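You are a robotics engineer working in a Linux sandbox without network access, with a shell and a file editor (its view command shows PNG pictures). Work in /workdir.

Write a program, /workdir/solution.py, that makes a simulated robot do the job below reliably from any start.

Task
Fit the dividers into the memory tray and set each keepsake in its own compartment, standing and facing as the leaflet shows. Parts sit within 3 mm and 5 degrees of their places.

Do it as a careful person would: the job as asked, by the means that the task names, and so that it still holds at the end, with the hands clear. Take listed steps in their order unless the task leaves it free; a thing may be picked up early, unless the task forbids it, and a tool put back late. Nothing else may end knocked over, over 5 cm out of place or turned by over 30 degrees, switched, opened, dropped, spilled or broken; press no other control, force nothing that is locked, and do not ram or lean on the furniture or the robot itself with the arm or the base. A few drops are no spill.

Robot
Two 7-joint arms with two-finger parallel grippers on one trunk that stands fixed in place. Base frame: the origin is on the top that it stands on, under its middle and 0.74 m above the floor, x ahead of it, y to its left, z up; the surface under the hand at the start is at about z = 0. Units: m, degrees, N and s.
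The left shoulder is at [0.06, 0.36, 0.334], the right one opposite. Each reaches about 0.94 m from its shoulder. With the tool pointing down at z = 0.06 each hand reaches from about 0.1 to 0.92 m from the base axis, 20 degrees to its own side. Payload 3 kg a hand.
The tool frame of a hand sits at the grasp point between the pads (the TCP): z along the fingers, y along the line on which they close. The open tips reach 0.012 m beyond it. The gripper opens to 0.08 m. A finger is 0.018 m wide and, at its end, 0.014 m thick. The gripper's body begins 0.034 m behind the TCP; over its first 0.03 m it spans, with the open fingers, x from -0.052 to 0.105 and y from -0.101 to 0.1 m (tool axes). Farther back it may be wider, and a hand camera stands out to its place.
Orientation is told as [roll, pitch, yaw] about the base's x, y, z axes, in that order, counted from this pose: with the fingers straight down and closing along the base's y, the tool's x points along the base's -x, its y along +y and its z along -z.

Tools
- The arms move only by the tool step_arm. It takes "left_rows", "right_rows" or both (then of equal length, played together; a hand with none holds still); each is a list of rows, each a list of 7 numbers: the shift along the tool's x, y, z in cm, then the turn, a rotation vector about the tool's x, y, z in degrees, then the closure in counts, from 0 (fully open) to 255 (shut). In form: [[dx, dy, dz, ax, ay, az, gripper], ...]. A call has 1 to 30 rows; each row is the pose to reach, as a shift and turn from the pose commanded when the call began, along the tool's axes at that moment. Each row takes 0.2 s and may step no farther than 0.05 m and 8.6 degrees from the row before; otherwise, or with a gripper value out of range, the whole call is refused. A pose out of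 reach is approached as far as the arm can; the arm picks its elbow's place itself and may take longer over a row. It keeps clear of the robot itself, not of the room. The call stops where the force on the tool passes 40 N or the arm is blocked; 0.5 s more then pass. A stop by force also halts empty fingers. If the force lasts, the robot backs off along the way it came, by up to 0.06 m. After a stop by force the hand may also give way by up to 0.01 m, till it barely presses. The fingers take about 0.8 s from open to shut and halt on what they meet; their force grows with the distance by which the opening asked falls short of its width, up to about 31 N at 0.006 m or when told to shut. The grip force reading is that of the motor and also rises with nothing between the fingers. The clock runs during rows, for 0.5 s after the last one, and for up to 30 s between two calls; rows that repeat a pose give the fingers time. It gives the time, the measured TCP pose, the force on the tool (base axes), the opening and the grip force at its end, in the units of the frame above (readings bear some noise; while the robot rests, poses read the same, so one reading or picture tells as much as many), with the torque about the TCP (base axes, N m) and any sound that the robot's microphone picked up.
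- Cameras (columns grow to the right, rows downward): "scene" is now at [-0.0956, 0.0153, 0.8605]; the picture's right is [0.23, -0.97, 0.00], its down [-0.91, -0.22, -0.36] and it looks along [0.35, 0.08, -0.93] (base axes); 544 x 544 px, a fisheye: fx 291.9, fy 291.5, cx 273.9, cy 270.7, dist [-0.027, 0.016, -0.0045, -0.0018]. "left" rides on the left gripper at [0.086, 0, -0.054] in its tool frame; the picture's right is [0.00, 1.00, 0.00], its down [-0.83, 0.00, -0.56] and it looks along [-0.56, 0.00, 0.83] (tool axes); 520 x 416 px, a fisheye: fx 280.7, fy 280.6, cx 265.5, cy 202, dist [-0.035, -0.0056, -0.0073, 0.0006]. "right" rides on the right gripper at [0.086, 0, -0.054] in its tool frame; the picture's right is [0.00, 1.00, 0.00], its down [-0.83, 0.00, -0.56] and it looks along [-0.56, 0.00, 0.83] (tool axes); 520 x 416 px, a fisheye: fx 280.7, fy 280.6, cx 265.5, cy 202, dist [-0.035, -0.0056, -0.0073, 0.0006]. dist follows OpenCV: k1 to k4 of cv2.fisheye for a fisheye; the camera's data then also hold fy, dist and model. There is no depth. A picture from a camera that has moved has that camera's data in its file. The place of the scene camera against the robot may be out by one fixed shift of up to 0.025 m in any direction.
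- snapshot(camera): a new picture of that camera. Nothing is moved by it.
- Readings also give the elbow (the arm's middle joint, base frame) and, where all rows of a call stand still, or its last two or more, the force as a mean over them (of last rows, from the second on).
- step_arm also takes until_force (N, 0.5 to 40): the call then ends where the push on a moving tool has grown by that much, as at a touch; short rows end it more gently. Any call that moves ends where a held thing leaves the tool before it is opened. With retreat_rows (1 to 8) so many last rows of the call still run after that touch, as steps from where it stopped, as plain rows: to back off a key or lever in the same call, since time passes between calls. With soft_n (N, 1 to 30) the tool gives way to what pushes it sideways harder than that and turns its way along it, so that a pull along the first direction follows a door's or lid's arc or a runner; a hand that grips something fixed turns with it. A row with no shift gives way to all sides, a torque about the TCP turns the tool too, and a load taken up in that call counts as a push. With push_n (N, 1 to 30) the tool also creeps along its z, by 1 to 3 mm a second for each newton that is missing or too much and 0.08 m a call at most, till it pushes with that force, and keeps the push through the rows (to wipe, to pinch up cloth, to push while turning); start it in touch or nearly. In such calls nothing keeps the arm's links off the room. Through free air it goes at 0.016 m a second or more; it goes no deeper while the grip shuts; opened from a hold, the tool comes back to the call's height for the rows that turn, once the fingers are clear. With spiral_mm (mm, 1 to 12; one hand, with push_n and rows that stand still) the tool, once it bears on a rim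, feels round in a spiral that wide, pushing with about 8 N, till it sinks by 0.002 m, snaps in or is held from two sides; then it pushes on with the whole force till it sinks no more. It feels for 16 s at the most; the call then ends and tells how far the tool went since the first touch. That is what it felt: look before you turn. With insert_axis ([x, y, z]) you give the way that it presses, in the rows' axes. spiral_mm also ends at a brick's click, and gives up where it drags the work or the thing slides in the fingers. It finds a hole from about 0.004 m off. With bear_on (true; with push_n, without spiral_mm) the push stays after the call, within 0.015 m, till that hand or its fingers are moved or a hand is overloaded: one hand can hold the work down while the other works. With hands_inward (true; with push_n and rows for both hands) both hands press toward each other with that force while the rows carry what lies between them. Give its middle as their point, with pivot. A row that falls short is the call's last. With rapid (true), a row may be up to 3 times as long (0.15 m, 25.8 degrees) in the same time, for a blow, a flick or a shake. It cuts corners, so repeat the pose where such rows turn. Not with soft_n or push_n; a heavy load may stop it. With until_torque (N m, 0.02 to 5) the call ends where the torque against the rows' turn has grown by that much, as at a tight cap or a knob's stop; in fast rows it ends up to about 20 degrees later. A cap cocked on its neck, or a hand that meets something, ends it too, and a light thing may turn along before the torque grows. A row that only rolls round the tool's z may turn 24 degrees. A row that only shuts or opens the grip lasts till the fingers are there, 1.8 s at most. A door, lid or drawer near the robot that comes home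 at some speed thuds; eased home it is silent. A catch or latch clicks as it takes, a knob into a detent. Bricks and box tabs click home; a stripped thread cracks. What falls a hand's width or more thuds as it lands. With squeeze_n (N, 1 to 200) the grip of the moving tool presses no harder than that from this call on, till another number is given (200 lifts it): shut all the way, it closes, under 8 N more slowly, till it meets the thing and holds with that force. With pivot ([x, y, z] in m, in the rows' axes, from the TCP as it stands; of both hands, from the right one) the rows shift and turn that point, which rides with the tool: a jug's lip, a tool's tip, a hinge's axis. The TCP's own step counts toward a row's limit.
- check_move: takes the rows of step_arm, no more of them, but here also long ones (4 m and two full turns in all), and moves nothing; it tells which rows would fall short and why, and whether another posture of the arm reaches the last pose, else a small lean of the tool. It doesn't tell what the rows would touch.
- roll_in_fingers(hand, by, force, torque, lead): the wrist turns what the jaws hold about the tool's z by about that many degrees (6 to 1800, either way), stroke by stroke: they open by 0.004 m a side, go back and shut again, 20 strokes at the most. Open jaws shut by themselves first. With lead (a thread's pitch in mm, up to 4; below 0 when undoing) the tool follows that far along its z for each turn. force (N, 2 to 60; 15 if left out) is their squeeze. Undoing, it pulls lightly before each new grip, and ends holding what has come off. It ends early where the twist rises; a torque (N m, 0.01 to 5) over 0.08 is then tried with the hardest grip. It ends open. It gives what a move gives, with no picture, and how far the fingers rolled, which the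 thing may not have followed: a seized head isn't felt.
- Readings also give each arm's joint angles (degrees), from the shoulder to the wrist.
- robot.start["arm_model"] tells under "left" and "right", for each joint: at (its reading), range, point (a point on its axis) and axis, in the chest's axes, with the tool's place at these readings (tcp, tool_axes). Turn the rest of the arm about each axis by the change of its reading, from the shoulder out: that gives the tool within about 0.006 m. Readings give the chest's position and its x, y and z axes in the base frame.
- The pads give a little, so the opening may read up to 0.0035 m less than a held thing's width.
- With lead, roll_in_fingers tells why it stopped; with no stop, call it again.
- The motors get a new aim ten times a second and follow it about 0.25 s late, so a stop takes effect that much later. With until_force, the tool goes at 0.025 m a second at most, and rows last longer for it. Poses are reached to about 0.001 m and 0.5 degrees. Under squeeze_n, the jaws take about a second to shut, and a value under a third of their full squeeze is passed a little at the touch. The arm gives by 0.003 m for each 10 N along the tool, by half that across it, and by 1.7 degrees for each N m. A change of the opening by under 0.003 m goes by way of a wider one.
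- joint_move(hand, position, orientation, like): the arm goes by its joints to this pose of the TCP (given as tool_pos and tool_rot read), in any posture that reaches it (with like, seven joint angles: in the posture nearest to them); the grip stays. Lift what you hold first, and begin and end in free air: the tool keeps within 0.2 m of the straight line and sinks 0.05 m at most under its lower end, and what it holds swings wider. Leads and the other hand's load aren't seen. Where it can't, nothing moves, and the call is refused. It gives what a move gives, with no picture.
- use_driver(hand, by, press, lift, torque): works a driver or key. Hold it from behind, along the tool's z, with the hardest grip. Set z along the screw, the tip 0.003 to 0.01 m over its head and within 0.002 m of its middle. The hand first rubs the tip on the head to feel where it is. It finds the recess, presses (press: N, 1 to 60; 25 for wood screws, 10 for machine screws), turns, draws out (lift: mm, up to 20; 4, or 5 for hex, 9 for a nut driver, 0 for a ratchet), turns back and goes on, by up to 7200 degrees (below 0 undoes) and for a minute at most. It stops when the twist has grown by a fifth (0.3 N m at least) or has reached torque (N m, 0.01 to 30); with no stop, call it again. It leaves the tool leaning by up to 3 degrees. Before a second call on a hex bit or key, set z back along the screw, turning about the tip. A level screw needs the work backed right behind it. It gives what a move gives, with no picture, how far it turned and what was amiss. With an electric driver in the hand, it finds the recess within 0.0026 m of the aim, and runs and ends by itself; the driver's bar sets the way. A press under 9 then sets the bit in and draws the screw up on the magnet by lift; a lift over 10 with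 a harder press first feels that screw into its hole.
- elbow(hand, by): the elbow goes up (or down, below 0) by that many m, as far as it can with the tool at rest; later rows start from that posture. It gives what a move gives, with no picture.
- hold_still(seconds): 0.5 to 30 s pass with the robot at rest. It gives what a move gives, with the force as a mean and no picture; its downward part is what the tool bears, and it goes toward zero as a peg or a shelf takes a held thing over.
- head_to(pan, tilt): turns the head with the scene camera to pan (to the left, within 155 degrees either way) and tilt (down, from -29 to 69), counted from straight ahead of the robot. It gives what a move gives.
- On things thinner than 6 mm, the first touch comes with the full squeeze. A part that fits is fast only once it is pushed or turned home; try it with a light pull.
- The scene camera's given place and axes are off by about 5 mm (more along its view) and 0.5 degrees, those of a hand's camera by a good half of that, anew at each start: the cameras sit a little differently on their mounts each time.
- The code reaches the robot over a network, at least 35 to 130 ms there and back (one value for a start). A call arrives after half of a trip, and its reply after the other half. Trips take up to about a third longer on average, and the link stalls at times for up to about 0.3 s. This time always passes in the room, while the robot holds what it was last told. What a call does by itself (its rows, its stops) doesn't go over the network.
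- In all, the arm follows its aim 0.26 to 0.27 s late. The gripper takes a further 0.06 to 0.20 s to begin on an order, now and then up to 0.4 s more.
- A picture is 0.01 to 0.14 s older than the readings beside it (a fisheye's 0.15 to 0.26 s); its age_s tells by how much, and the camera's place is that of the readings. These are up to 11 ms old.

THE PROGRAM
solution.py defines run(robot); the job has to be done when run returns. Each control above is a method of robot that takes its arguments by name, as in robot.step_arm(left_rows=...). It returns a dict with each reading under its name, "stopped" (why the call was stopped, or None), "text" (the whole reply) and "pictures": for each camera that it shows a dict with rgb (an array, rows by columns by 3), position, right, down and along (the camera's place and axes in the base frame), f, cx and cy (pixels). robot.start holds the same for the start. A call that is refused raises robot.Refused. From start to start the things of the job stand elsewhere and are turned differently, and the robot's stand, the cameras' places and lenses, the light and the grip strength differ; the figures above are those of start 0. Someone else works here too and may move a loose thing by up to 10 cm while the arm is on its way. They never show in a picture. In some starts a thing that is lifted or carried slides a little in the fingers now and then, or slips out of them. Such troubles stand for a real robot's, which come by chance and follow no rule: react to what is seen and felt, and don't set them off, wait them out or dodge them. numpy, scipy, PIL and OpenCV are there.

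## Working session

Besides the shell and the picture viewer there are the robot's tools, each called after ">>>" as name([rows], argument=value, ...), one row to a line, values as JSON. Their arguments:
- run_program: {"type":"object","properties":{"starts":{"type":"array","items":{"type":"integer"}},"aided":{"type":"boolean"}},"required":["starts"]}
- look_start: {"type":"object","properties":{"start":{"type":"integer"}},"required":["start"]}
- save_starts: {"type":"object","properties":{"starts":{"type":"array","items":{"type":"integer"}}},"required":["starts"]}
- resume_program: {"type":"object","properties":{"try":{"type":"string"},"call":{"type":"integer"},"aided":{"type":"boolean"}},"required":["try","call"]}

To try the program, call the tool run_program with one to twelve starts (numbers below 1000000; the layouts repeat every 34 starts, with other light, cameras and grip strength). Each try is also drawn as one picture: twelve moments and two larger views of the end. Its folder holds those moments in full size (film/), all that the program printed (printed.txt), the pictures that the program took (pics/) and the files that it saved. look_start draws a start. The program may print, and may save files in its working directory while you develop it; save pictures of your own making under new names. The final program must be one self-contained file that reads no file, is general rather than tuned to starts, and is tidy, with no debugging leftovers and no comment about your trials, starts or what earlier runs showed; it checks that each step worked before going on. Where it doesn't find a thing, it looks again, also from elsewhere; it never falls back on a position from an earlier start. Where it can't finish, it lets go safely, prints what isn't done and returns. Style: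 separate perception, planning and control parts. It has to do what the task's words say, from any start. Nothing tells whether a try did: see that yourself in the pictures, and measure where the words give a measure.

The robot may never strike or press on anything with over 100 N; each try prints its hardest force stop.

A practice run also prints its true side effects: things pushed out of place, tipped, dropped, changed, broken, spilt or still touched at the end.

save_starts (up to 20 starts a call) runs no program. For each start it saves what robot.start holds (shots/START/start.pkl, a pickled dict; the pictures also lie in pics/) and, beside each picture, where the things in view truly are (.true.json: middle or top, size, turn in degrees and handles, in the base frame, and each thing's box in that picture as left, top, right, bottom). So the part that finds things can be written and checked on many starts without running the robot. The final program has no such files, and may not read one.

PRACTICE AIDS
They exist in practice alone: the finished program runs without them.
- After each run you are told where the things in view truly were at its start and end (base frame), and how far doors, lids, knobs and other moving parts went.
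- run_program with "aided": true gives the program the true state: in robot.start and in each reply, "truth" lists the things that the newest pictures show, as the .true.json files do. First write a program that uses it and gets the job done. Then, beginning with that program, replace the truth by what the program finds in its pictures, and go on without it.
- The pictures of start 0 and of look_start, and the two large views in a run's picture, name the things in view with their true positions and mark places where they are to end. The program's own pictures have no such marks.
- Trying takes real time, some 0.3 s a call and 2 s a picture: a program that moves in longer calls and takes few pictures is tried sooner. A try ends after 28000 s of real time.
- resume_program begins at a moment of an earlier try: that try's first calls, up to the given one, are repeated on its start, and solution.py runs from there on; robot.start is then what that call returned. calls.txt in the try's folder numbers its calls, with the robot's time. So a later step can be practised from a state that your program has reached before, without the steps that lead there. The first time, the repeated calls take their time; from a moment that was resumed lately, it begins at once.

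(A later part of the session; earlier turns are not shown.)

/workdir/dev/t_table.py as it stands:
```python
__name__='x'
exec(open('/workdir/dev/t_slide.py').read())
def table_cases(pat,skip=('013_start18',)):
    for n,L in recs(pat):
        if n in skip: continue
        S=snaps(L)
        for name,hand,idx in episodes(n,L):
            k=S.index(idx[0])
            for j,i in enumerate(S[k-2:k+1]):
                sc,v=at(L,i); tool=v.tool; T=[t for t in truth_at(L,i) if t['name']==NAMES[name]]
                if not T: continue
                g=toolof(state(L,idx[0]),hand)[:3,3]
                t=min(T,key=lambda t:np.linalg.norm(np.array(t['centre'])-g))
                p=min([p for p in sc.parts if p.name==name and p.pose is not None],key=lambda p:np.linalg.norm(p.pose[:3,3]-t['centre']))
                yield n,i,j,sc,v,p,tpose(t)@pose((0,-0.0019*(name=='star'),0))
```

```bash
cd /workdir; cat src/e_control.py src/f_task.py dev/wrap.py dev/load.py
```

```text
# ======================================================================================
# Control
# ======================================================================================

class Setback(Exception):
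    """A step didn't go as it should."""


JOINT_STRIDE = np.array([45, 35, 45, 45, 60, 60, 170])   # the most that one move by joints may cover
SHUT = 255


class Arms:
    """Moves the robot and keeps its latest readings."""

    def __init__(self, robot):
        self.robot, self.readings = robot, dict(robot.start)
        self.closure = dict.fromkeys(HANDS, 0)
        self.aim = {hand: self.tool(hand) for hand in HANDS}   # the pose that rows count from

    def call(self, control, **arguments):
        try:
            reply = getattr(self.robot, control)(**arguments)
        except self.robot.Refused as refusal:
            raise Setback(f"{control} was refused: {refusal}") from refusal
        self.readings.update(reply)
        return reply

    def tool(self, hand):
        axes = Rotation.from_euler("xyz", self.readings[f"{hand}_tool_rot"], degrees=True).as_matrix()
        return pose(self.readings[f"{hand}_tool_pos"], axes) @ DOWN

    def joints(self, hand):
        return np.array(self.readings[f"{hand}_joint angles"])

    def opening(self, hand):
        return self.readings[f"{hand}_grip_width"]

    def wrench(self, hand):
        """Force and torque on the tool."""
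        return np.array([*self.readings[f"{hand}_force"], *self.readings[f"{hand}_moment"]])

    def picture(self, camera):
        return self.call("snapshot", camera=camera)["pictures"][camera]

    def _rows(self, hand, poses):
        shifts = [inverse(self.aim[hand]) @ frame for frame in poses]
        return {f"{hand}_rows": [[*map(float, shift[:3, 3] * 100), *map(float, rotation_vector(shift)),
                                  self.closure[hand]] for shift in shifts]}

    def line(self, hand, target, step=0.03):
        """Poses along the straight way to the target."""
        shift = inverse(self.aim[hand]) @ target
        vector = np.array([*shift[:3, 3], *np.radians(rotation_vector(shift))])
        distance, angle = difference(self.aim[hand], target)
        count = int(np.clip(np.ceil(max(distance / step, angle / 7)), 1, 27))
        return [self.aim[hand] @ twist(vector * (k + 1) / count) for k in range(count)]

    def follow(self, hand, poses, **guards):
        """Goes through the poses; tells whether the tool was stopped on the way."""
        stopped = self.call("step_arm", **self._rows(hand, poses), **guards)["stopped"]
        self.aim[hand] = self.tool(hand) if stopped else poses[-1]
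        return bool(stopped)

    def move(self, hand, target, step=0.03, **guards):
        return self.follow(hand, self.line(hand, target, step), **guards)

    def can_reach(self, hand, target):
        reply = self.call("check_move", **self._rows(hand, self.line(hand, target)))
        return not any("fall short" in key for key in reply)

    def settle(self, hand, target, tolerance=0.5 * MM, tries=2):
        """Goes to a pose in free air, corrects what the readings show amiss, and comes to rest."""
        for _ in range(tries):
            self.aim[hand] = self.tool(hand)
            if self.follow(hand, [*self.line(hand, target), target, target]):
                raise Setback("the hand was stopped in free air")
            distance, angle = difference(self.tool(hand), target)
            if distance + 0.1 * np.radians(angle) < tolerance:
                break

    def preset(self, hand, opening):
        """Sets the opening for the rows to come."""
        self.closure[hand] = int(round(SHUT * (1 - min(opening / FULL_OPENING, 1))))

    def grip(self, hand, opening=0.0):
        """Opens the fingers this wide, or shuts them."""
        self.preset(hand, opening)
        self.follow(hand, [self.aim[hand]])

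    def travel(self, hand, path):
        """Goes by the joints through a list of postures."""
        for goal in path:
            start = self.joints(hand)
            strides = int(np.ceil(np.max(np.abs(goal - start) / JOINT_STRIDE)))
            for joints in np.linspace(start, goal, strides + 1)[1:]:
                tool = tool_at(hand, joints)
                angles = Rotation.from_matrix((tool @ DOWN)[:3, :3]).as_euler("xyz", degrees=True)
                reply = self.call("joint_move", hand=hand, position=tool[:3, 3].tolist(),
                                  orientation=angles.tolist(), like=joints.tolist())
                self.aim[hand] = self.tool(hand)
                astray = ball_centres(link_frames(hand, self.joints(hand))) - ball_centres(link_frames(hand, joints))
                if reply["stopped"] or np.linalg.norm(astray, axis=1).max() > 0.04:
                    raise Setback(f"the {hand} arm didn't get where it was sent")


# ======================================================================================
# The job
# ======================================================================================

class Job:
    def __init__(self, robot):
        self.arms, self.scene = Arms(robot), Scene()
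        self.planner = Planner(self.scene)
        self.cameras = {name: Camera() for name in ("scene", *HANDS)}

    # ---- getting about and looking

    def look(self, name):
        picture = self.arms.picture(name)
        balls = body_balls({hand: self.arms.joints(hand) for hand in HANDS}, looking=name)
        hand = (self.arms.tool(name), self.arms.opening(name)) if name in HANDS else ()
        return View(picture, self.cameras[name], self.scene.table, balls, *hand)

    def travel(self, hand, joints, load=None):
        space = Space(self.scene, hand, self.arms.joints(other(hand)), load)
        path = space.path(self.arms.joints(hand), joints)
        if path is None:
            raise Setback(f"there is no clear way for the {hand} arm")
        self.arms.travel(hand, path)

    def park(self, hand):
        if np.abs(self.arms.joints(hand) - PARKED).max() > 5:
            self.travel(hand, PARKED)

    def go(self, hand, joints, tool, load=None):
        self.park(other(hand))
        self.travel(hand, joints, load)
        self.arms.settle(hand, tool, tries=1)

    def overview(self):
        for hand in HANDS:
            self.park(hand)
        return self.look("scene")

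    def calibrate(self, hand):
        """Measures the tray and the mount of the hand's camera from several sides."""
        tray, views = self.scene.tray, []
        for x, y, heading, lean in ((60, 45, -70, 0), (-60, 45, 0, -25), (-60, -45, 70, 0), (60, -45, 0, 0)):
            point = apply(tray.pose, np.array([x, y, RIM]) * MM)
            tools = [viewpoint(point, 0.24, heading + yaw, lean) for yaw in range(-60, 61, 20)]
            _, tool, joints = self.planner.viewing(hand, tools, self.arms.joints(hand))
            if tool is not None:
                self.go(hand, joints, tool)
                views.append(self.look(hand))
        seen = self.scene.sweep(views[0], tray, tray.pose[:3, 3], 0.05, [yaw_of(tray.pose)])
        tray.pose, share = fit_edges(views, TRAY, seen.pose, self.scene.solids(tray),
                                     reaches=(9, 6, 4, 2.5, 2), calibrate=True)
        self.cameras[hand].calibrated = True
        print(hand, len(views), "calibrated", share, tray.pose[:2, 3], yaw_of(tray.pose), self.cameras[hand].mount_error[:3, 3] * 1000, rotation_vector(self.cameras[hand].mount_error))

    def take_stock(self):
        self.arms.call("head_to", pan=0, tilt=69)
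        view = self.overview()
        self.scene.table = view.table = measure_table(view)
        self.scene.find_furniture(view)
        for hand in HANDS:
            self.calibrate(hand)
        self.scene.align_head(view)
        self.scene.table = view.table = measure_table(view)
        measured = self.scene.tray.pose
        self.scene.find_furniture(view)
        self.scene.tray.pose = measured
        self.scene.find_dividers(view)
        self.scene.survey(view)

    def refit(self, view, thing, reach=0.015):
        others = self.scene.solids(thing)
        frames = [thing.pose] if thing.period == ROUND or thing.solid.radius > 0.08 else [
            thing.pose @ flat_pose(0, 0, yaw) for yaw in range(0, thing.period, 8)]
        sighting = search(view, thing.solid, frames, others, reach)
        sighting = sharpen(view, thing.solid, sighting, others)
        print("  see", thing.name, (sighting.pose[:3, 3] * 1000).round(1), round(yaw_of(sighting.pose), 2), f"c{sighting.clarity:.1f} v{sighting.visible:.2f} e{sighting.edge_share:.2f}")
        if sighting.clarity < 0.3:
            raise Setback(f"the {thing.name} isn't there")
        thing.pose = sighting.pose
        return sighting

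    def in_hand(self, view, part, held):
        tool = view.tool
        if self.arms.opening("left" if view.camera is self.cameras["left"] else "right") < 0.001:
            raise Setback("lost it")
        spread = np.array([0.004, 0.0003, 0.001, 0.002, 0.01, 0.003]) if part.is_divider else SLIDE_IN_FINGERS
        frame, share = fit_edges([view], part.solid, tool @ held, self.scene.solids(part), spread, tool, reaches=(6, 4, 3, 2))
        change = inverse(tool) @ frame @ inverse(held)
        print("  held", ((inverse(tool) @ frame)[:3, 3] - held[:3, 3]).round(4) * 1000, rotation_vector(change).round(2), f"e{share:.2f}")
        part.pose = frame
        return inverse(tool) @ frame

    def pick(self, move):
        part, hand, arms = move.part, move.hand, self.arms
        arms.preset(hand, move.pick.opening)
        self.go(hand, move.pick.joints, move.pick.hover)
        self.refit(self.look(hand), part, 0.02)
        frame = nearest(part.alike(part.pose), move.pick.frame) if part.period != ROUND else pose(part.pose[:3, 3], move.pick.frame[:3, :3])
        tool = frame @ move.hold
        gate = raised(tool, self.planner.gate_height(part, frame, move.hold))
        if not arms.can_reach(hand, tool):
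            self.planner.refused.append((hand, tool))
            raise Setback("out of reach " + arms.readings["text"])
        arms.settle(hand, gate, tries=1)
        self.refit(self.look(hand), part, 0.004)
        stopped = arms.move(hand, tool, 0.005, until_force=6)
        before = arms.tool(hand)
        arms.grip(hand)
        print("  gripped", stopped, arms.opening(hand), ((inverse(tool) @ before)[:3, 3] * 1000).round(1), arms.wrench(hand).round(2))
        held = inverse(move.hold)
        self.look(hand)
        arms.move(hand, gate, 0.005)
        arms.settle(hand, move.pick.hover, tries=1)
        part.pose = arms.tool(hand) @ held
        return self.in_hand(self.look(hand), part, held)

    def place(self, move, held):
        part, hand, arms = move.part, move.hand, self.arms
        self.go(hand, move.place.joints, move.place.hover, load_of(part.solid, held))
        view = self.look(hand)
        part.pose = view.tool @ held
        if move.final:
            self.refit(view, self.scene.tray)
        held = self.in_hand(view, part, held)
        seat = nearest(part.alike(self.scene.target(part)), move.place.frame) if move.final else move.place.frame
        if not arms.can_reach(hand, raised(seat @ inverse(held), move.place.lift)):
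            raise Setback("out of reach " + arms.readings["text"])
        if part.is_divider and move.final:
            self.insert(part, hand, seat, held)
        else:
            arms.settle(hand, raised(seat @ inverse(held), 0.032))
            view = self.look(hand)
            held = self.in_hand(view, part, held)
            tool = pose(seat[:3, 3] - (seat @ move.hold @ held)[:3, 3]) @ seat @ move.hold
            tool = pose(seat[:3, 3]) @ flat_pose(0, 0, wrap(yaw_of(seat) - yaw_of(tool @ held), part.period) * (part.period != ROUND)) @ pose(-seat[:3, 3]) @ tool
            lift, _ = self.planner.release_lift(part, tool, move.place.opening)
            lift = move.place.lift if lift is None else lift
            stopped = arms.move(hand, raised(tool, lift + 0.003), 0.004, until_force=5)
            stopped2 = arms.move(hand, raised(tool, lift if lift else -0.001), 0.001, until_force=5)
            print("  down", lift, stopped, stopped2, ((arms.tool(hand) - tool)[:3, 3] * 1000).round(1), arms.wrench(hand).round(2))
            self.look(hand)
        arms.grip(hand, move.place.opening)
        print("  released", arms.opening(hand), arms.wrench(hand).round(2))
        arms.move(hand, raised(arms.aim[hand], 0.025), 0.005)
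        arms.settle(hand, move.place.hover, tries=1)
        part.pose = seat
        view = self.look(hand)
        if move.final:
            self.refit(view, self.scene.tray)
        self.refit(view, part, 0.006)
        error = inverse(self.scene.target(part)) @ part.pose
        print("  error", (error[:3, 3] * 1000).round(1), round(wrap(yaw_of(error), part.period), 1))
        part.fitted = move.final

    def insert(self, part, hand, seat, held):
        arms, half = self.arms, part.solid.high[0]

        def tool_for(near, far, near_side=0.0, far_side=0.0, along=0.0):
            axes = turn("z", np.degrees((far_side - near_side) * MM / (2 * half))) @ turn("y", np.degrees((near - far) * MM / (2 * half)))
            return seat @ pose((along * MM - half, near_side * MM, near * MM), axes) @ pose((half, 0, 0)) @ inverse(held)

        def report(tag, stopped=None):
            now = inverse(seat) @ arms.tool(hand) @ held
            ends = apply(now, [(-half, 0, 0), (half, 0, 0)]) - [(-half, 0, 0), (half, 0, 0)]
            w = (arms.wrench(hand) - zero).reshape(2, 3) @ seat[:3, :3]
            print("  ", tag, stopped, (ends * 1000).round(2).ravel(), w[0].round(1), w[1].round(2))

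        zero = 0
        arms.settle(hand, tool_for(29, 37), tries=1)
        view = self.look(hand)
        part.pose = view.tool @ held
        self.refit(view, self.scene.tray)
        held = self.in_hand(view, part, held)
        seat = nearest(part.alike(self.scene.target(part)), seat)
        arms.settle(hand, tool_for(26, 34), 0.3 * MM, tries=3)
        zero = arms.wrench(hand)
        report("over")
        report("near in", arms.move(hand, tool_for(20.5, 28.5), 0.0005, until_force=5))
        self.look(hand)
        report("far in", arms.follow(hand, [tool_for(20.5, far) for far in np.linspace(28, 20.5, 12)], until_force=5))
        report("down", arms.move(hand, tool_for(13, 13), 0.001, until_force=5))
        report("down", arms.move(hand, tool_for(2, 2), 0.001, until_force=5))
        report("home", arms.move(hand, tool_for(-2, -2), 0.0005, until_force=5))

    def run(self):
        self.take_stock()
        for part in self.scene.parts:
            for attempt in range(4):
                if part.fitted:
                    break
                move = self.planner.next_move(part) if part.pose is not None else None
                if move is None:
                    print("no plan", part.name)
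                    break
                print(move.part.name, move.hand, round(move.cost, 1), move.final, move.grip)
                try:
                    self.place(move, self.pick(move))
                except Setback as setback:
                    print("SETBACK", setback)
                    self.arms.move(move.hand, raised(self.arms.tool(move.hand), 0.08))
                    self.look(move.hand)
                    self.arms.grip(move.hand, 0.05)
                    view = self.overview()
                    if part.is_divider:
                        part.pose = None
                    self.scene.survey(view)
        self.overview()
        print("done")


def run(robot):
    Job(robot).run()


import pickle as _pk, time as _tm, traceback as _tb
np.set_printoptions(suppress=True, linewidth=200, precision=4)
_run = run
class _Rec:
    def __init__(s, r):
        s._r = r; s.start = r.start; s.Refused = r.Refused; s.log = [("start", {}, dict(r.start))]; s.t = {}
    def __getattr__(s, n):
        def f(**k):
            t = _tm.time()
            try:
                r = getattr(s._r, n)(**k)
            except s.Refused as e:
                s.log.append((n, k, "refused: " + str(e))); raise
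            s.t[n] = s.t.get(n, 0) + _tm.time() - t
            s.log.append((n, k, dict(r))); return r
        return f
def run(robot):
    import builtins
    rec = _Rec(robot); t = _tm.time(); lines = []
    globals()["print"] = lambda *a: lines.append(f"[{len(rec.log) - 1}] " + " ".join(map(str, a)))
    look = Job.look
    def noted(job, name):
        view = look(job, name); sc = job.scene; c = view.camera
        rec.log[-1][2]["belief"] = dict(name=name, table=(sc.table.low, sc.table.high), camera=(c.mount_error.copy(), c.shift.copy(), c.tint.copy()),
            poses=[t.pose for t in (sc.tray, sc.holder, sc.leaflet, *sc.parts)], fitted=[p.fitted for p in sc.parts])
        return view
    Job.look = noted
    try:
        _run(rec)
    except Exception:
        lines.append(_tb.format_exc()); builtins.print(lines[-1][-600:])
    _pk.dump(rec.log, open("rec.pkl", "wb")); open("notes.txt", "w").write("\n".join(lines) + "\n")
    builtins.print(lines[-1][-200:], "| real", round(_tm.time() - t), {k: round(v) for k, v in rec.t.items()})
import pickle,sys,time,glob,os,json
sys.path.insert(0,'/workdir/dev')
for f in sorted(glob.glob('/workdir/src/*.py')): exec(compile(open(f).read(),f,'exec'))
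from cam import save,tile
from truth_all import truth
np.set_printoptions(suppress=True,linewidth=160,precision=4)
SH={'memory tray':TRAY,'long divider':LONG_DIVIDER,'short divider':SHORT_DIVIDER,'beach photo block':BEACH_PHOTO,'yellow star':STAR,'toy lighthouse':LIGHTHOUSE,'toy boat':BOAT,'brass compass':COMPASS,'toy beach hut':HUT,'sand bottle':BOTTLE,'sunset photo block':SUNSET_PHOTO,'toy pail':PAIL,'heart keepsake':HEART,'tray leaflet':LEAFLET,'divider holder':HOLDER}
SYM={'yellow star':72,'toy lighthouse':1,'toy boat':180,'brass compass':90,'toy beach hut':180,'sand bottle':1,'toy pail':1,'long divider':180,'short divider':180,'divider holder':180}
def tpose(t): return flat_pose(*t['centre'][:2],t['yaw'],t['foot_top_z'][0])
def toolof(st,h): return pose(st[h+'_tool_pos'],Rotation.from_euler('xyz',st[h+'_tool_rot'],degrees=True).as_matrix()@np.diag([-1.,1,-1]))
NOB=np.zeros((0,4))
def overlay(v,items,crop=None,zoom=3,gain=1.3,scene=()):
    im=np.clip(v.rgb*gain,0,255).astype(np.uint8)
    o=np.zeros(2)
    if crop is not None:
        c,r=crop; c=v.project(np.array(c)).round().astype(int); o=c-r
        im=cv2.copyMakeBorder(im,400,400,400,400,0)[max(0,o[1]+400):o[1]+400+2*r,max(0,o[0]+400):o[0]+400+2*r]
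        if im.shape[:2]!=(2*r,2*r): im=np.zeros((2*r,2*r,3),np.uint8)
    im=cv2.resize(im,None,fx=zoom,fy=zoom,interpolation=cv2.INTER_CUBIC)
    for k,(s,f) in enumerate(items):
        ol=Outline(v,s,f,list(scene)); P=ol.points[ol.match(f,2)[1]]
        for p in v.project(apply(f,P)): cv2.circle(im,tuple((((p-o+.5)*zoom-.5)*16).astype(int)),11,[(0,255,0),(255,0,255)][k%2],-1,cv2.LINE_AA,4)
    return im
def balls_of(st,own=None): return body_balls({h:st[h+'_joint angles'] for h in HANDS},own)
def draw(v,items,zoom=2,gain=1.2):
    im=cv2.resize(np.clip(v.rgb*gain,0,255).astype(np.uint8),None,fx=zoom,fy=zoom,interpolation=cv2.INTER_CUBIC)
    for s,f in items:
        for p in v.project(apply(f,s.edge_points)): cv2.circle(im,tuple((((p+.5)*zoom-.5)*16).astype(int)),7,(0,255,0),-1,cv2.LINE_AA,4)
    return im
NAMES={'beach photo':'beach photo block','star':'yellow star','lighthouse':'toy lighthouse','boat':'toy boat','compass':'brass compass','heart':'heart keepsake','beach hut':'toy beach hut','sand bottle':'sand bottle','sunset photo':'sunset photo block','pail':'toy pail','long divider':'long divider','short divider':'short divider','tray':'memory tray','leaflet':'tray leaflet'}
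def rec(run):
    f=glob.glob(f'/workdir/runs/{int(run):03d}_*/rec.pkl')[0]; return pickle.load(open(f,'rb'))
def snaps(L): return [i for i,(n,k,r) in enumerate(L) if n=='snapshot']
def at(L,i):
    """scene and view as they were at snapshot i"""
    n,k,r=L[i]; name=k['camera']; sc=Scene(); cam=Camera()
    b=r.get('belief')
    if b:
        sc.table=Table(*b['table']); cam=Camera(*b['camera'])
        for t,p in zip((sc.tray,sc.holder,sc.leaflet,*sc.parts),b['poses']): t.pose=p
        for p,f in zip(sc.parts,b['fitted']): p.fitted=f
    st={}
    for _,_,q in L[:i+1]:
        if isinstance(q,dict): st.update(q)
    hand=(toolof(st,name),st[name+'_grip_width']) if name in HANDS else ()
    return sc,View(r['pictures'][name],cam,sc.table,balls_of(st,name),*hand)
def pics(L,idx,n=3,name='m',gain=1.2):
    ims=[]
    for i in idx:
        im=np.clip(list(L[i][2]['pictures'].values())[0]['rgb']*gain,0,255).astype(np.uint8)
        im=cv2.resize(im,(520,416)).copy(); cv2.putText(im,str(i),(5,15),0,0.5,(255,255,0)); ims.append(im)
    save(name,tile(ims,n))
def recs(pat):
    return [(os.path.basename(os.path.dirname(f)),pickle.load(open(f,'rb'))) for f in sorted(glob.glob(f'/workdir/runs/{pat}*/rec.pkl'))]
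def truth_at(L,i):
    return L[i][2].get('truth') or []
def true_error(part,t,tray):
    """error of a truth entry against the part's place: x,y,z mm in the place's frame, yaw"""
    P=flat_pose(*tray['centre'][:2],tray['yaw'])@part.place
    T=flat_pose(*t['centre'][:2],t['yaw'],t['foot_top_z'][0])@pose((0,-0.0019 if part.name=='star' else 0,0))
    e=inverse(P)@T
    return e[:3,3]*1000,(0 if part.period==ROUND else wrap(yaw_of(e),part.period)),t.get('tilt',0)
def judge(T):
    tray=[t for t in T if t['name']=='memory tray'][0]; out=[]
    for p in leaflet_steps():
        c=[true_error(p,t,tray) for t in T if t['name']==NAMES[p.name]]
        if not c: out.append(p.name[:7]+' ?'); continue
        e,y,tl=min(c,key=lambda q:np.linalg.norm(q[0]))
        bad=np.hypot(*e[:2])>2.6 or abs(y)>4.4 or abs(e[2])>1.5 or tl>3
        out.append(('!!' if bad else '')+f"{p.name[:7]} {e[0]:.1f},{e[1]:.1f}"+(f",z{e[2]:.0f}" if abs(e[2])>.6 else '')+(f" {y:.0f}°" if abs(y)>.9 else '')+(f" t{tl}" if tl else ''))
    return ' | '.join(out)
```

```bash
cd /workdir; ls runs/013_start18 runs/013_start18/film | head -40; cat runs/013_start18/notes.txt | head -90; cat dev/t_slide.py dev/t_hand.py dev/t_bias.py
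```

```text
runs/013_start18:
calls.txt
film
film.png
notes.txt
pics
printed.txt
rec.pkl
solution.py

runs/013_start18/film:
00_0s.png
01_32s.png
02_78s.png
03_104s.png
04_149s.png
05_209s.png
06_291s.png
07_392s.png
08_539s.png
09_627s.png
10_669s.png
11_708s.png
[22] left 4 calibrated 0.9344413665743305 [0.3318 0.011 ] -91.09661741316079 [-0.8397  0.4208  1.7215] [ 0.0405 -0.0177 -0.0181]
[38] right 4 calibrated 0.9023224043715847 [0.3319 0.0111] -90.7980690308368 [ 0.627  -1.8084  8.5292] [-0.2532 -0.0265 -0.0717]
[38] long divider right 3.3 True Grip(width=4, tips=12, angle=0, x=-47, y=0, cost=0)
[43]   see long divider [387.2 384.7   6. ] 123.16 c2.9 v1.00 e0.97
[46]   see long divider [387.1 384.7   6. ] 123.16 c2.8 v0.72 e0.97
[48]   gripped False 0.0032 [ 0.1 -0.6 -0.1] [-0.3   0.8   1.4  -0.01  0.03  0.01]
[52]   held [0.1 1.5 0.4] [-0.68 -0.03 -0.65] e0.70
[57]   see tray [331.4  11.4   0. ] -90.78 c4.2 v0.74 e0.95
[57]   held [-0.1 -1.1  0.6] [-0.01  0.58  0.54] e0.93
[60]   see tray [331.4  11.5   0. ] -90.81 c4.2 v0.60 e0.95
[60]   held [ 0.  -0.1  0.3] [-0.    0.07  0.  ] e0.97
[63]    over None [ 0.18  0.72 25.64  0.05 -0.12 33.45] [0. 0. 0.] [0. 0. 0.]
[64]    near in False [ 0.38  0.72 20.24  0.25 -0.11 28.05] [-0.5  0.9  0.5] [-0.    0.01  0.07]
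[66]    far in False [-0.46  0.71 20.13 -0.46  0.75 20.9 ] [-0.4  1.7  0.2] [-0.    0.02  0.03]
[67]    down False [ 0.15  0.22 13.03  0.15  0.25 13.8 ] [-0.6  1.3 -0.9] [-0.02 -0.    0.04]
[68]    down False [-0.05  0.21  1.03 -0.05  0.25  1.8 ] [-0.1  0.3  0.5] [0. 0. 0.]
[69]    home False [-0.38  0.41 -0.86 -0.39  0.45 -1.41] [0.7 1.4 2.8] [-0.    0.22 -0.03]
[70]   released 0.0082 [-0.6   0.4   0.    0.01  0.   -0.01]
[73]   see tray [331.8  11.3   0. ] -90.79 c4.2 v0.77 e0.92
[73]   see long divider [362.6  11.4  10. ] 89.11 c1.6 v0.97 e0.52
[73]   error [-0.6 -0.2  0. ] -0.1
[73] long divider right 3.1 True Grip(width=4, tips=12, angle=0, x=-47, y=0, cost=0)
[77]   see long divider [351.9 362.1   6. ] 123.19 c3.0 v1.00 e0.97
[80]   see long divider [352.  361.7   6. ] 123.16 c2.8 v0.72 e0.96
[82]   gripped False 0.0032 [-0.4 -0.5  0.4] [-0.4  -0.2   0.3   0.    0.01  0.04]
[86]   held [ 0.4 -0.4 -4.7] [ 1.61  6.04 -0.  ] e0.70
[90]   see tray [331.3  11.9   0. ] -90.82 c4.2 v0.68 e0.95
[90]   held [ 4.   0.2 27. ] [-1.18  7.13  0.1 ] e0.98
[93]   see tray [331.6  12.1   0. ] -90.88 c4.0 v0.65 e0.91
[93]   held [ 0.9  0.4 -0.4] [-0.03  1.97 -0.35] e0.80
[96]    over None [-0.02  0.4  25.62 -0.18 -0.76 34.69] [0. 0. 0.] [0. 0. 0.]
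[97]    near in True [-0.4  -0.31 23.22 -0.57 -1.47 32.29] [-0.3  0.9 -0.1] [-0.04 -0.    0.01]
[99]    far in True [-0.21  0.2  23.32 -0.38 -0.96 32.39] [ 2.5 -0.6 -1.2] [-0.05 -0.01  0.02]
[100]    down True [ 0.07  0.05 23.26 -0.03  0.97 30.12] [ 2.9 -0.3 -1.2] [-0.03 -0.01  0.01]
[101]    down True [-0.1  -0.04 18.32 -0.14  0.88 22.55] [3.6 1.4 0.6] [-0.03 -0.03  0.  ]
[102]    home True [-0.3  -0.15 18.42 -0.34  0.78 22.65] [ 3.4  0.2 -0.3] [-0.01 -0.06  0.02]
[103]   released 0.0072 [-0.9  -1.    0.2   0.01  0.    0.01]
[106]   see tray [331.2  14.5   0. ] -91.18 c4.2 v0.69 e0.93
[106]   see long divider [299.8   9.5  10. ] 89.21 c1.5 v0.98 e0.52
[106]   error [ 5.6 -0.3 -0. ] 0.4
[106] short divider right 2.7 True Grip(width=4, tips=12, angle=0, x=-16, y=0, cost=0)
[110]   see short divider [246.9 293.1   6. ] 123.13 c2.4 v1.00 e1.00
[113]   see short divider [246.5 293.1   6. ] 123.14 c2.4 v0.94 e1.00
[115]   gripped False 0.003 [-0.6 -0.   0.2] [-0.7  -0.1  -0.9   0.03 -0.01  0.  ]
[119]   held [ 0.3 -0.  -9.7] [-0.67 -0.62  0.02] e0.67
[122]   see tray [331.5  13.7   0. ] -91.19 c4.0 v0.70 e0.86
[122]   held [-0.7  0.5  8.4] [ 0.   -0.02 -0.06] e0.64
[125]   see tray [331.1  13.6   0. ] -91.18 c4.0 v0.52 e0.72
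[125]   held [ 0.2 -0.  -0.1] [ 0.01  0.17 -0.03] e0.77
[128]    over None [-0.06 -0.08 26.01 -0.19  0.1  33.21] [0. 0. 0.] [0. 0. 0.]
[129]    near in False [ 0.54  0.03 21.41  0.4   0.21 28.61] [-0.5 -1.2  0.5] [ 0.   -0.01  0.01]
[131]    far in False [ 0.25  0.   20.89  0.25  0.19 21.12] [-0.4 -0.8 -1.3] [ 0.02  0.02 -0.01]
[132]    down True [ 0.09 -0.14 17.65  0.09  0.05 18.22] [-0.4 -0.8  0.3] [ 0.05 -0.04  0.02]
[133]    down True [ 0.    0.45 18.03  0.    0.32 17.93] [-0.3 -0.8  0.9] [ 0.   -0.08  0.01]
[134]    home True [ 0.31 -0.08 17.63  0.31 -0.22 17.53] [ 0.1 -0.6  0.5] [-0.03 -0.06  0.03]
[135]   released 0.0085 [-0.1  -0.8   0.    0.02  0.02 -0.02]
[138]   see tray [331.6  13.8   0. ] -91.16 c4.0 v0.73 e0.85
[138]   see short divider [318.7  76.   10. ] 178.98 c1.2 v0.98 e0.31
[138]   error [-14.1  -0.1   0. ] 0.1
[138] short divider right 2.9 True Grip(width=4, tips=12, angle=0, x=-16, y=0, cost=0)
[141]   see short divider [281.7 316.2   6. ] 123.12 c2.7 v1.00 e1.00
[144]   see short divider [281.8 315.8   6. ] 123.14 c2.6 v0.95 e0.99
[146]   gripped False 0.0031 [-0.1 -0.4 -0.3] [-0.3   1.2   0.5   0.    0.   -0.03]
[150]   held [ 0.3  1.  -4.2] [ 0.88  0.22 -0.7 ] e0.76
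[154]   see tray [331.2  13.6   0. ] -91.19 c3.9 v0.73 e0.81
[154]   held [-0.4 -1.1  5. ] [-0.01  0.04  0.53] e0.60
[157]   see tray [331.4  13.6   0. ] -91.17 c4.0 v0.57 e0.67
[157]   held [ 0.3 -0.1 -0.1] [-0.02  0.28  0.13] e0.59
[160]    over None [-0.84 -0.   26.45 -1.   -0.29 34.26] [0. 0. 0.] [0. 0. 0.]
[161]    near in True [-0.18 -0.09 22.35 -0.3  -0.37 29.18] [-0.1 -0.9 -1.2] [-0.    0.03 -0.03]
[163]    far in True [-0.14 -0.06 22.12 -0.27  0.32 29.27] [ 2.9 -0.7  0.9] [-0.01  0.06 -0.01]
[164]    down True [ 0.1  -0.35 20.98  0.06 -0.31 24.82] [ 3.  -0.3  0.4] [ 0.04  0.05 -0.03]
[165]    down True [ 0.1  -0.35 20.88  0.06 -0.31 24.72] [ 3.6 -0.2  0.9] [-0.01  0.06 -0.05]
[166]    home True [-0.26 -0.16 20.95 -0.3  -0.12 25.12] [ 3.1 -0.2  0.3] [-0.03  0.05 -0.06]
[167]   released 0.0082 [-0.3  -0.7   0.1   0.   -0.02 -0.01]
[170]   see tray [331.5  13.7   0. ] -91.18 c3.9 v0.73 e0.81
[170]   see short divider [324.3  13.4  10. ] 178.56 c0.9 v0.98 e0.27
[170]   error [-7.1 -0.4 -0. ] -0.3
[170] short divider right 3.0 True Grip(width=4, tips=12, angle=0, x=-16, y=0, cost=0)
[174]   see short divider [314.3 337.6   6. ] 123.11 c2.9 v1.00 e0.97
[177]   see short divider [314.2 337.5   6. ] 123.16 c2.8 v0.94 e0.95
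[179]   gripped False 0.0032 [-0.3 -0.2 -0.6] [ 0.6  -0.6   0.4  -0.01  0.02 -0.01]
[183]   held [ 0.6  0.2 -0.3] [-0.02  0.04 -0.12] e0.68
[187]   see tray [332.1  13.7   0. ] -91.25 c3.7 v0.62 e0.76
[187]   held [0.  0.  0.3] [0.   0.03 0.04] e0.66
[190]   see tray [331.1  13.5   0. ] -91.21 c3.9 v0.42 e0.58
[190]   held [-0.   0.   0.1] [-0.01 -0.14  0.  ] e0.59
[193]    over None [-0.77 -0.47 26.76 -0.93  0.83 34.33] [0. 0. 0.] [0. 0. 0.]
[194]    near in True [-0.17 -0.96 23.42 -0.38  0.34 32.31] [ 0.8 -0.6  2.2] [0.01 0.01 0.02]
[196]    far in True [-0.93 -0.07 23.63 -1.09 -0.09 31.52] [1.3 0.2 1.1] [ 0.   -0.03  0.03]
exec(open('/workdir/dev/load.py').read())
import re
def episodes(n,L):
    """(name, hand, snapshots while held)"""
    S=snaps(L); out=[]; cur=None
    for line in open(f'runs/{n}/notes.txt'):
        m=re.match(r'\[(\d+)\] (\S.*?) (left|right) [\d.]+ (True|False) Grip',line)
        if m: name,hand=m[2],m[3]
        m=re.match(r'\[(\d+)\]   gripped',line)
        if m: cur=int(m[1])
        m=re.match(r'\[(\d+)\] +(released|SETBACK)',line)
        if m and cur: out.append((name,hand,[s for s in S if cur<s<=int(m[1])])); cur=None
    return out
def state(L,i):
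    st={}
    for _,_,q in L[:i+1]:
        if isinstance(q,dict): st.update(q)
    return st
if __name__=='__main__':
  for n,L in recs(sys.argv[1]):
    for name,hand,idx in episodes(n,L):
        rel=[]
        for i in idx:
            st=state(L,i); tool=toolof(st,hand); T=[t for t in truth_at(L,i) if t['name']==NAMES[name]]
            if not T: continue
            t=min(T,key=lambda t:np.linalg.norm(np.array(t['centre'])-tool[:3,3]))
            rel.append((*apply(inverse(tool),t['centre'])*1000,wrap(t['yaw']-yaw_of(tool),180),t['tilt'],st[hand+'_grip_width']*1000))
        rel=np.array(rel); d=rel-rel[0]; d[:,3]=wrap(d[:,3],180)
        if np.abs(d[:,:3]).max()>1.8 or np.abs(d[:,3:5]).max()>2.2:
            print(n[9:],name,hand,idx,' '.join(f'({a[0]:.1f},{a[1]:.1f},{a[2]:.1f} y{a[3]:.0f} t{a[4]:.0f} w{a[5]:.1f})' for a in d[1:]))
exec(open('/workdir/dev/t_table.py').read())
rows={}
def rel(L,i,name,tool):
    T=[t for t in truth_at(L,i) if t['name']==NAMES[name]]
    if not T: return None
    t=min(T,key=lambda t:np.linalg.norm(np.array(t['centre'])-tool[:3,3]))
    return np.array([*apply(inverse(tool),t['centre'])*1000,-wrap(t['yaw']-yaw_of(tool),180)])
for n,L in recs(sys.argv[1]):
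    for name,hand,idx in episodes(n,L):
        if len(sys.argv)>2 and not re.search(sys.argv[2],name): continue
        if len(idx)<4: continue
        sc,v=at(L,idx[0]); p=min([p for p in sc.parts if p.name==name and p.pose is not None],key=lambda p:np.linalg.norm(p.pose[:3,3]-v.tool[:3,3]))
        s=sharpen(v,p.solid,p.pose,sc.solids(p)); H=Held(v,p.solid,s.pose,sc.solids(p)); H0=H.pose; r0=rel(L,idx[0],name,v.tool); out=[]
        for i in idx[1:4]:
            sc2,v=at(L,i); p2=sc2.parts[sc.parts.index(p)]
            H.pose,share=H.measure(v,sc2.solids(p2))
            d=(apply(H.pose,p.solid.centre)-apply(H0,p.solid.centre))*1000; rv=rotation_vector(H.pose@inverse(H0)); r=rel(L,i,name,v.tool)
            tr='' if r is None or r0 is None or (np.abs(r-r0)[:3].max()<1.5 and abs(wrap((r-r0)[3],180))<2) else f'[{(r-r0)[0]:.0f},{(r-r0)[2]:.0f},y{wrap((r-r0)[3],180):.0f}]'
            out.append(f"{d[0]:4.1f},{d[2]:4.1f} p{rv[1]:4.1f} y{rv[2]:4.1f} e{H.dbg[0][1]*100:.0f}/{H.dbg[1][1]*100:.0f}{tr}")
        rows.setdefault(name,[]).append(f'{n[9:]}:{idx[0]} '+' | '.join(out))
for k,v in rows.items():
    for x in v: print(f'{k[:7]:7s}',x)
exec(open('/workdir/dev/t_table.py').read())
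def recal(L,extra=0):
    S=snaps(L); cams={}
    for h in HANDS:
        idx=[i for i in S if L[i][1]['camera']==h][:4]; cam=Camera(); views=[]
        for i in idx:
            sc,v=at(L,i); v.camera=cam; v.light=v._measure_light(); views.append(v)
        sc=at(L,S[9])[0]
        P,share=fit_edges(views,TRAY,sc.tray.pose,sc.solids(sc.tray),reaches=(9,6,4,2.5,2),calibrate=True)
        cams[h]=cam.mount_error; print(h,round(share,2),(P[:2,3]*1000).round(1),round(yaw_of(P),2),(cam.mount_error[:3,3]*1000).round(1),rotation_vector(cam.mount_error).round(2))
    return cams
C={n:recal(L) for n,L in recs('013') if n!='013_start18'}
res={}
for n,i,j,sc,v,p,P in table_cases('013'):
    h='left' if np.allclose(v.camera.mount_error,C[n]['left'],atol=0.001) else 'right'
    h=min(HANDS,key=lambda h:np.abs(v.camera.mount_error-C[n][h]).sum()); v.camera.mount_error=C[n][h]
    s=sharpen(v,p.solid,P,sc.solids(p)); e=(s.pose[:3,3]-P[:3,3])*1000
    res.setdefault(p.name,{}).setdefault(j,[]).append([*(e@v.tool[:3,:3])[:2],*(e@P[:3,:3])[:2],0 if p.period==ROUND else wrap(yaw_of(s.pose)-yaw_of(P),p.period),s.edge_share])
for k,r in res.items(): print(f'{k[:13]:13s}',' | '.join(' '.join(f'{x:5.2f}' for x in np.mean(r[j],0)) for j in r))
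print({t['name']:t['size'] for t in truth(0)+truth(8)})
```

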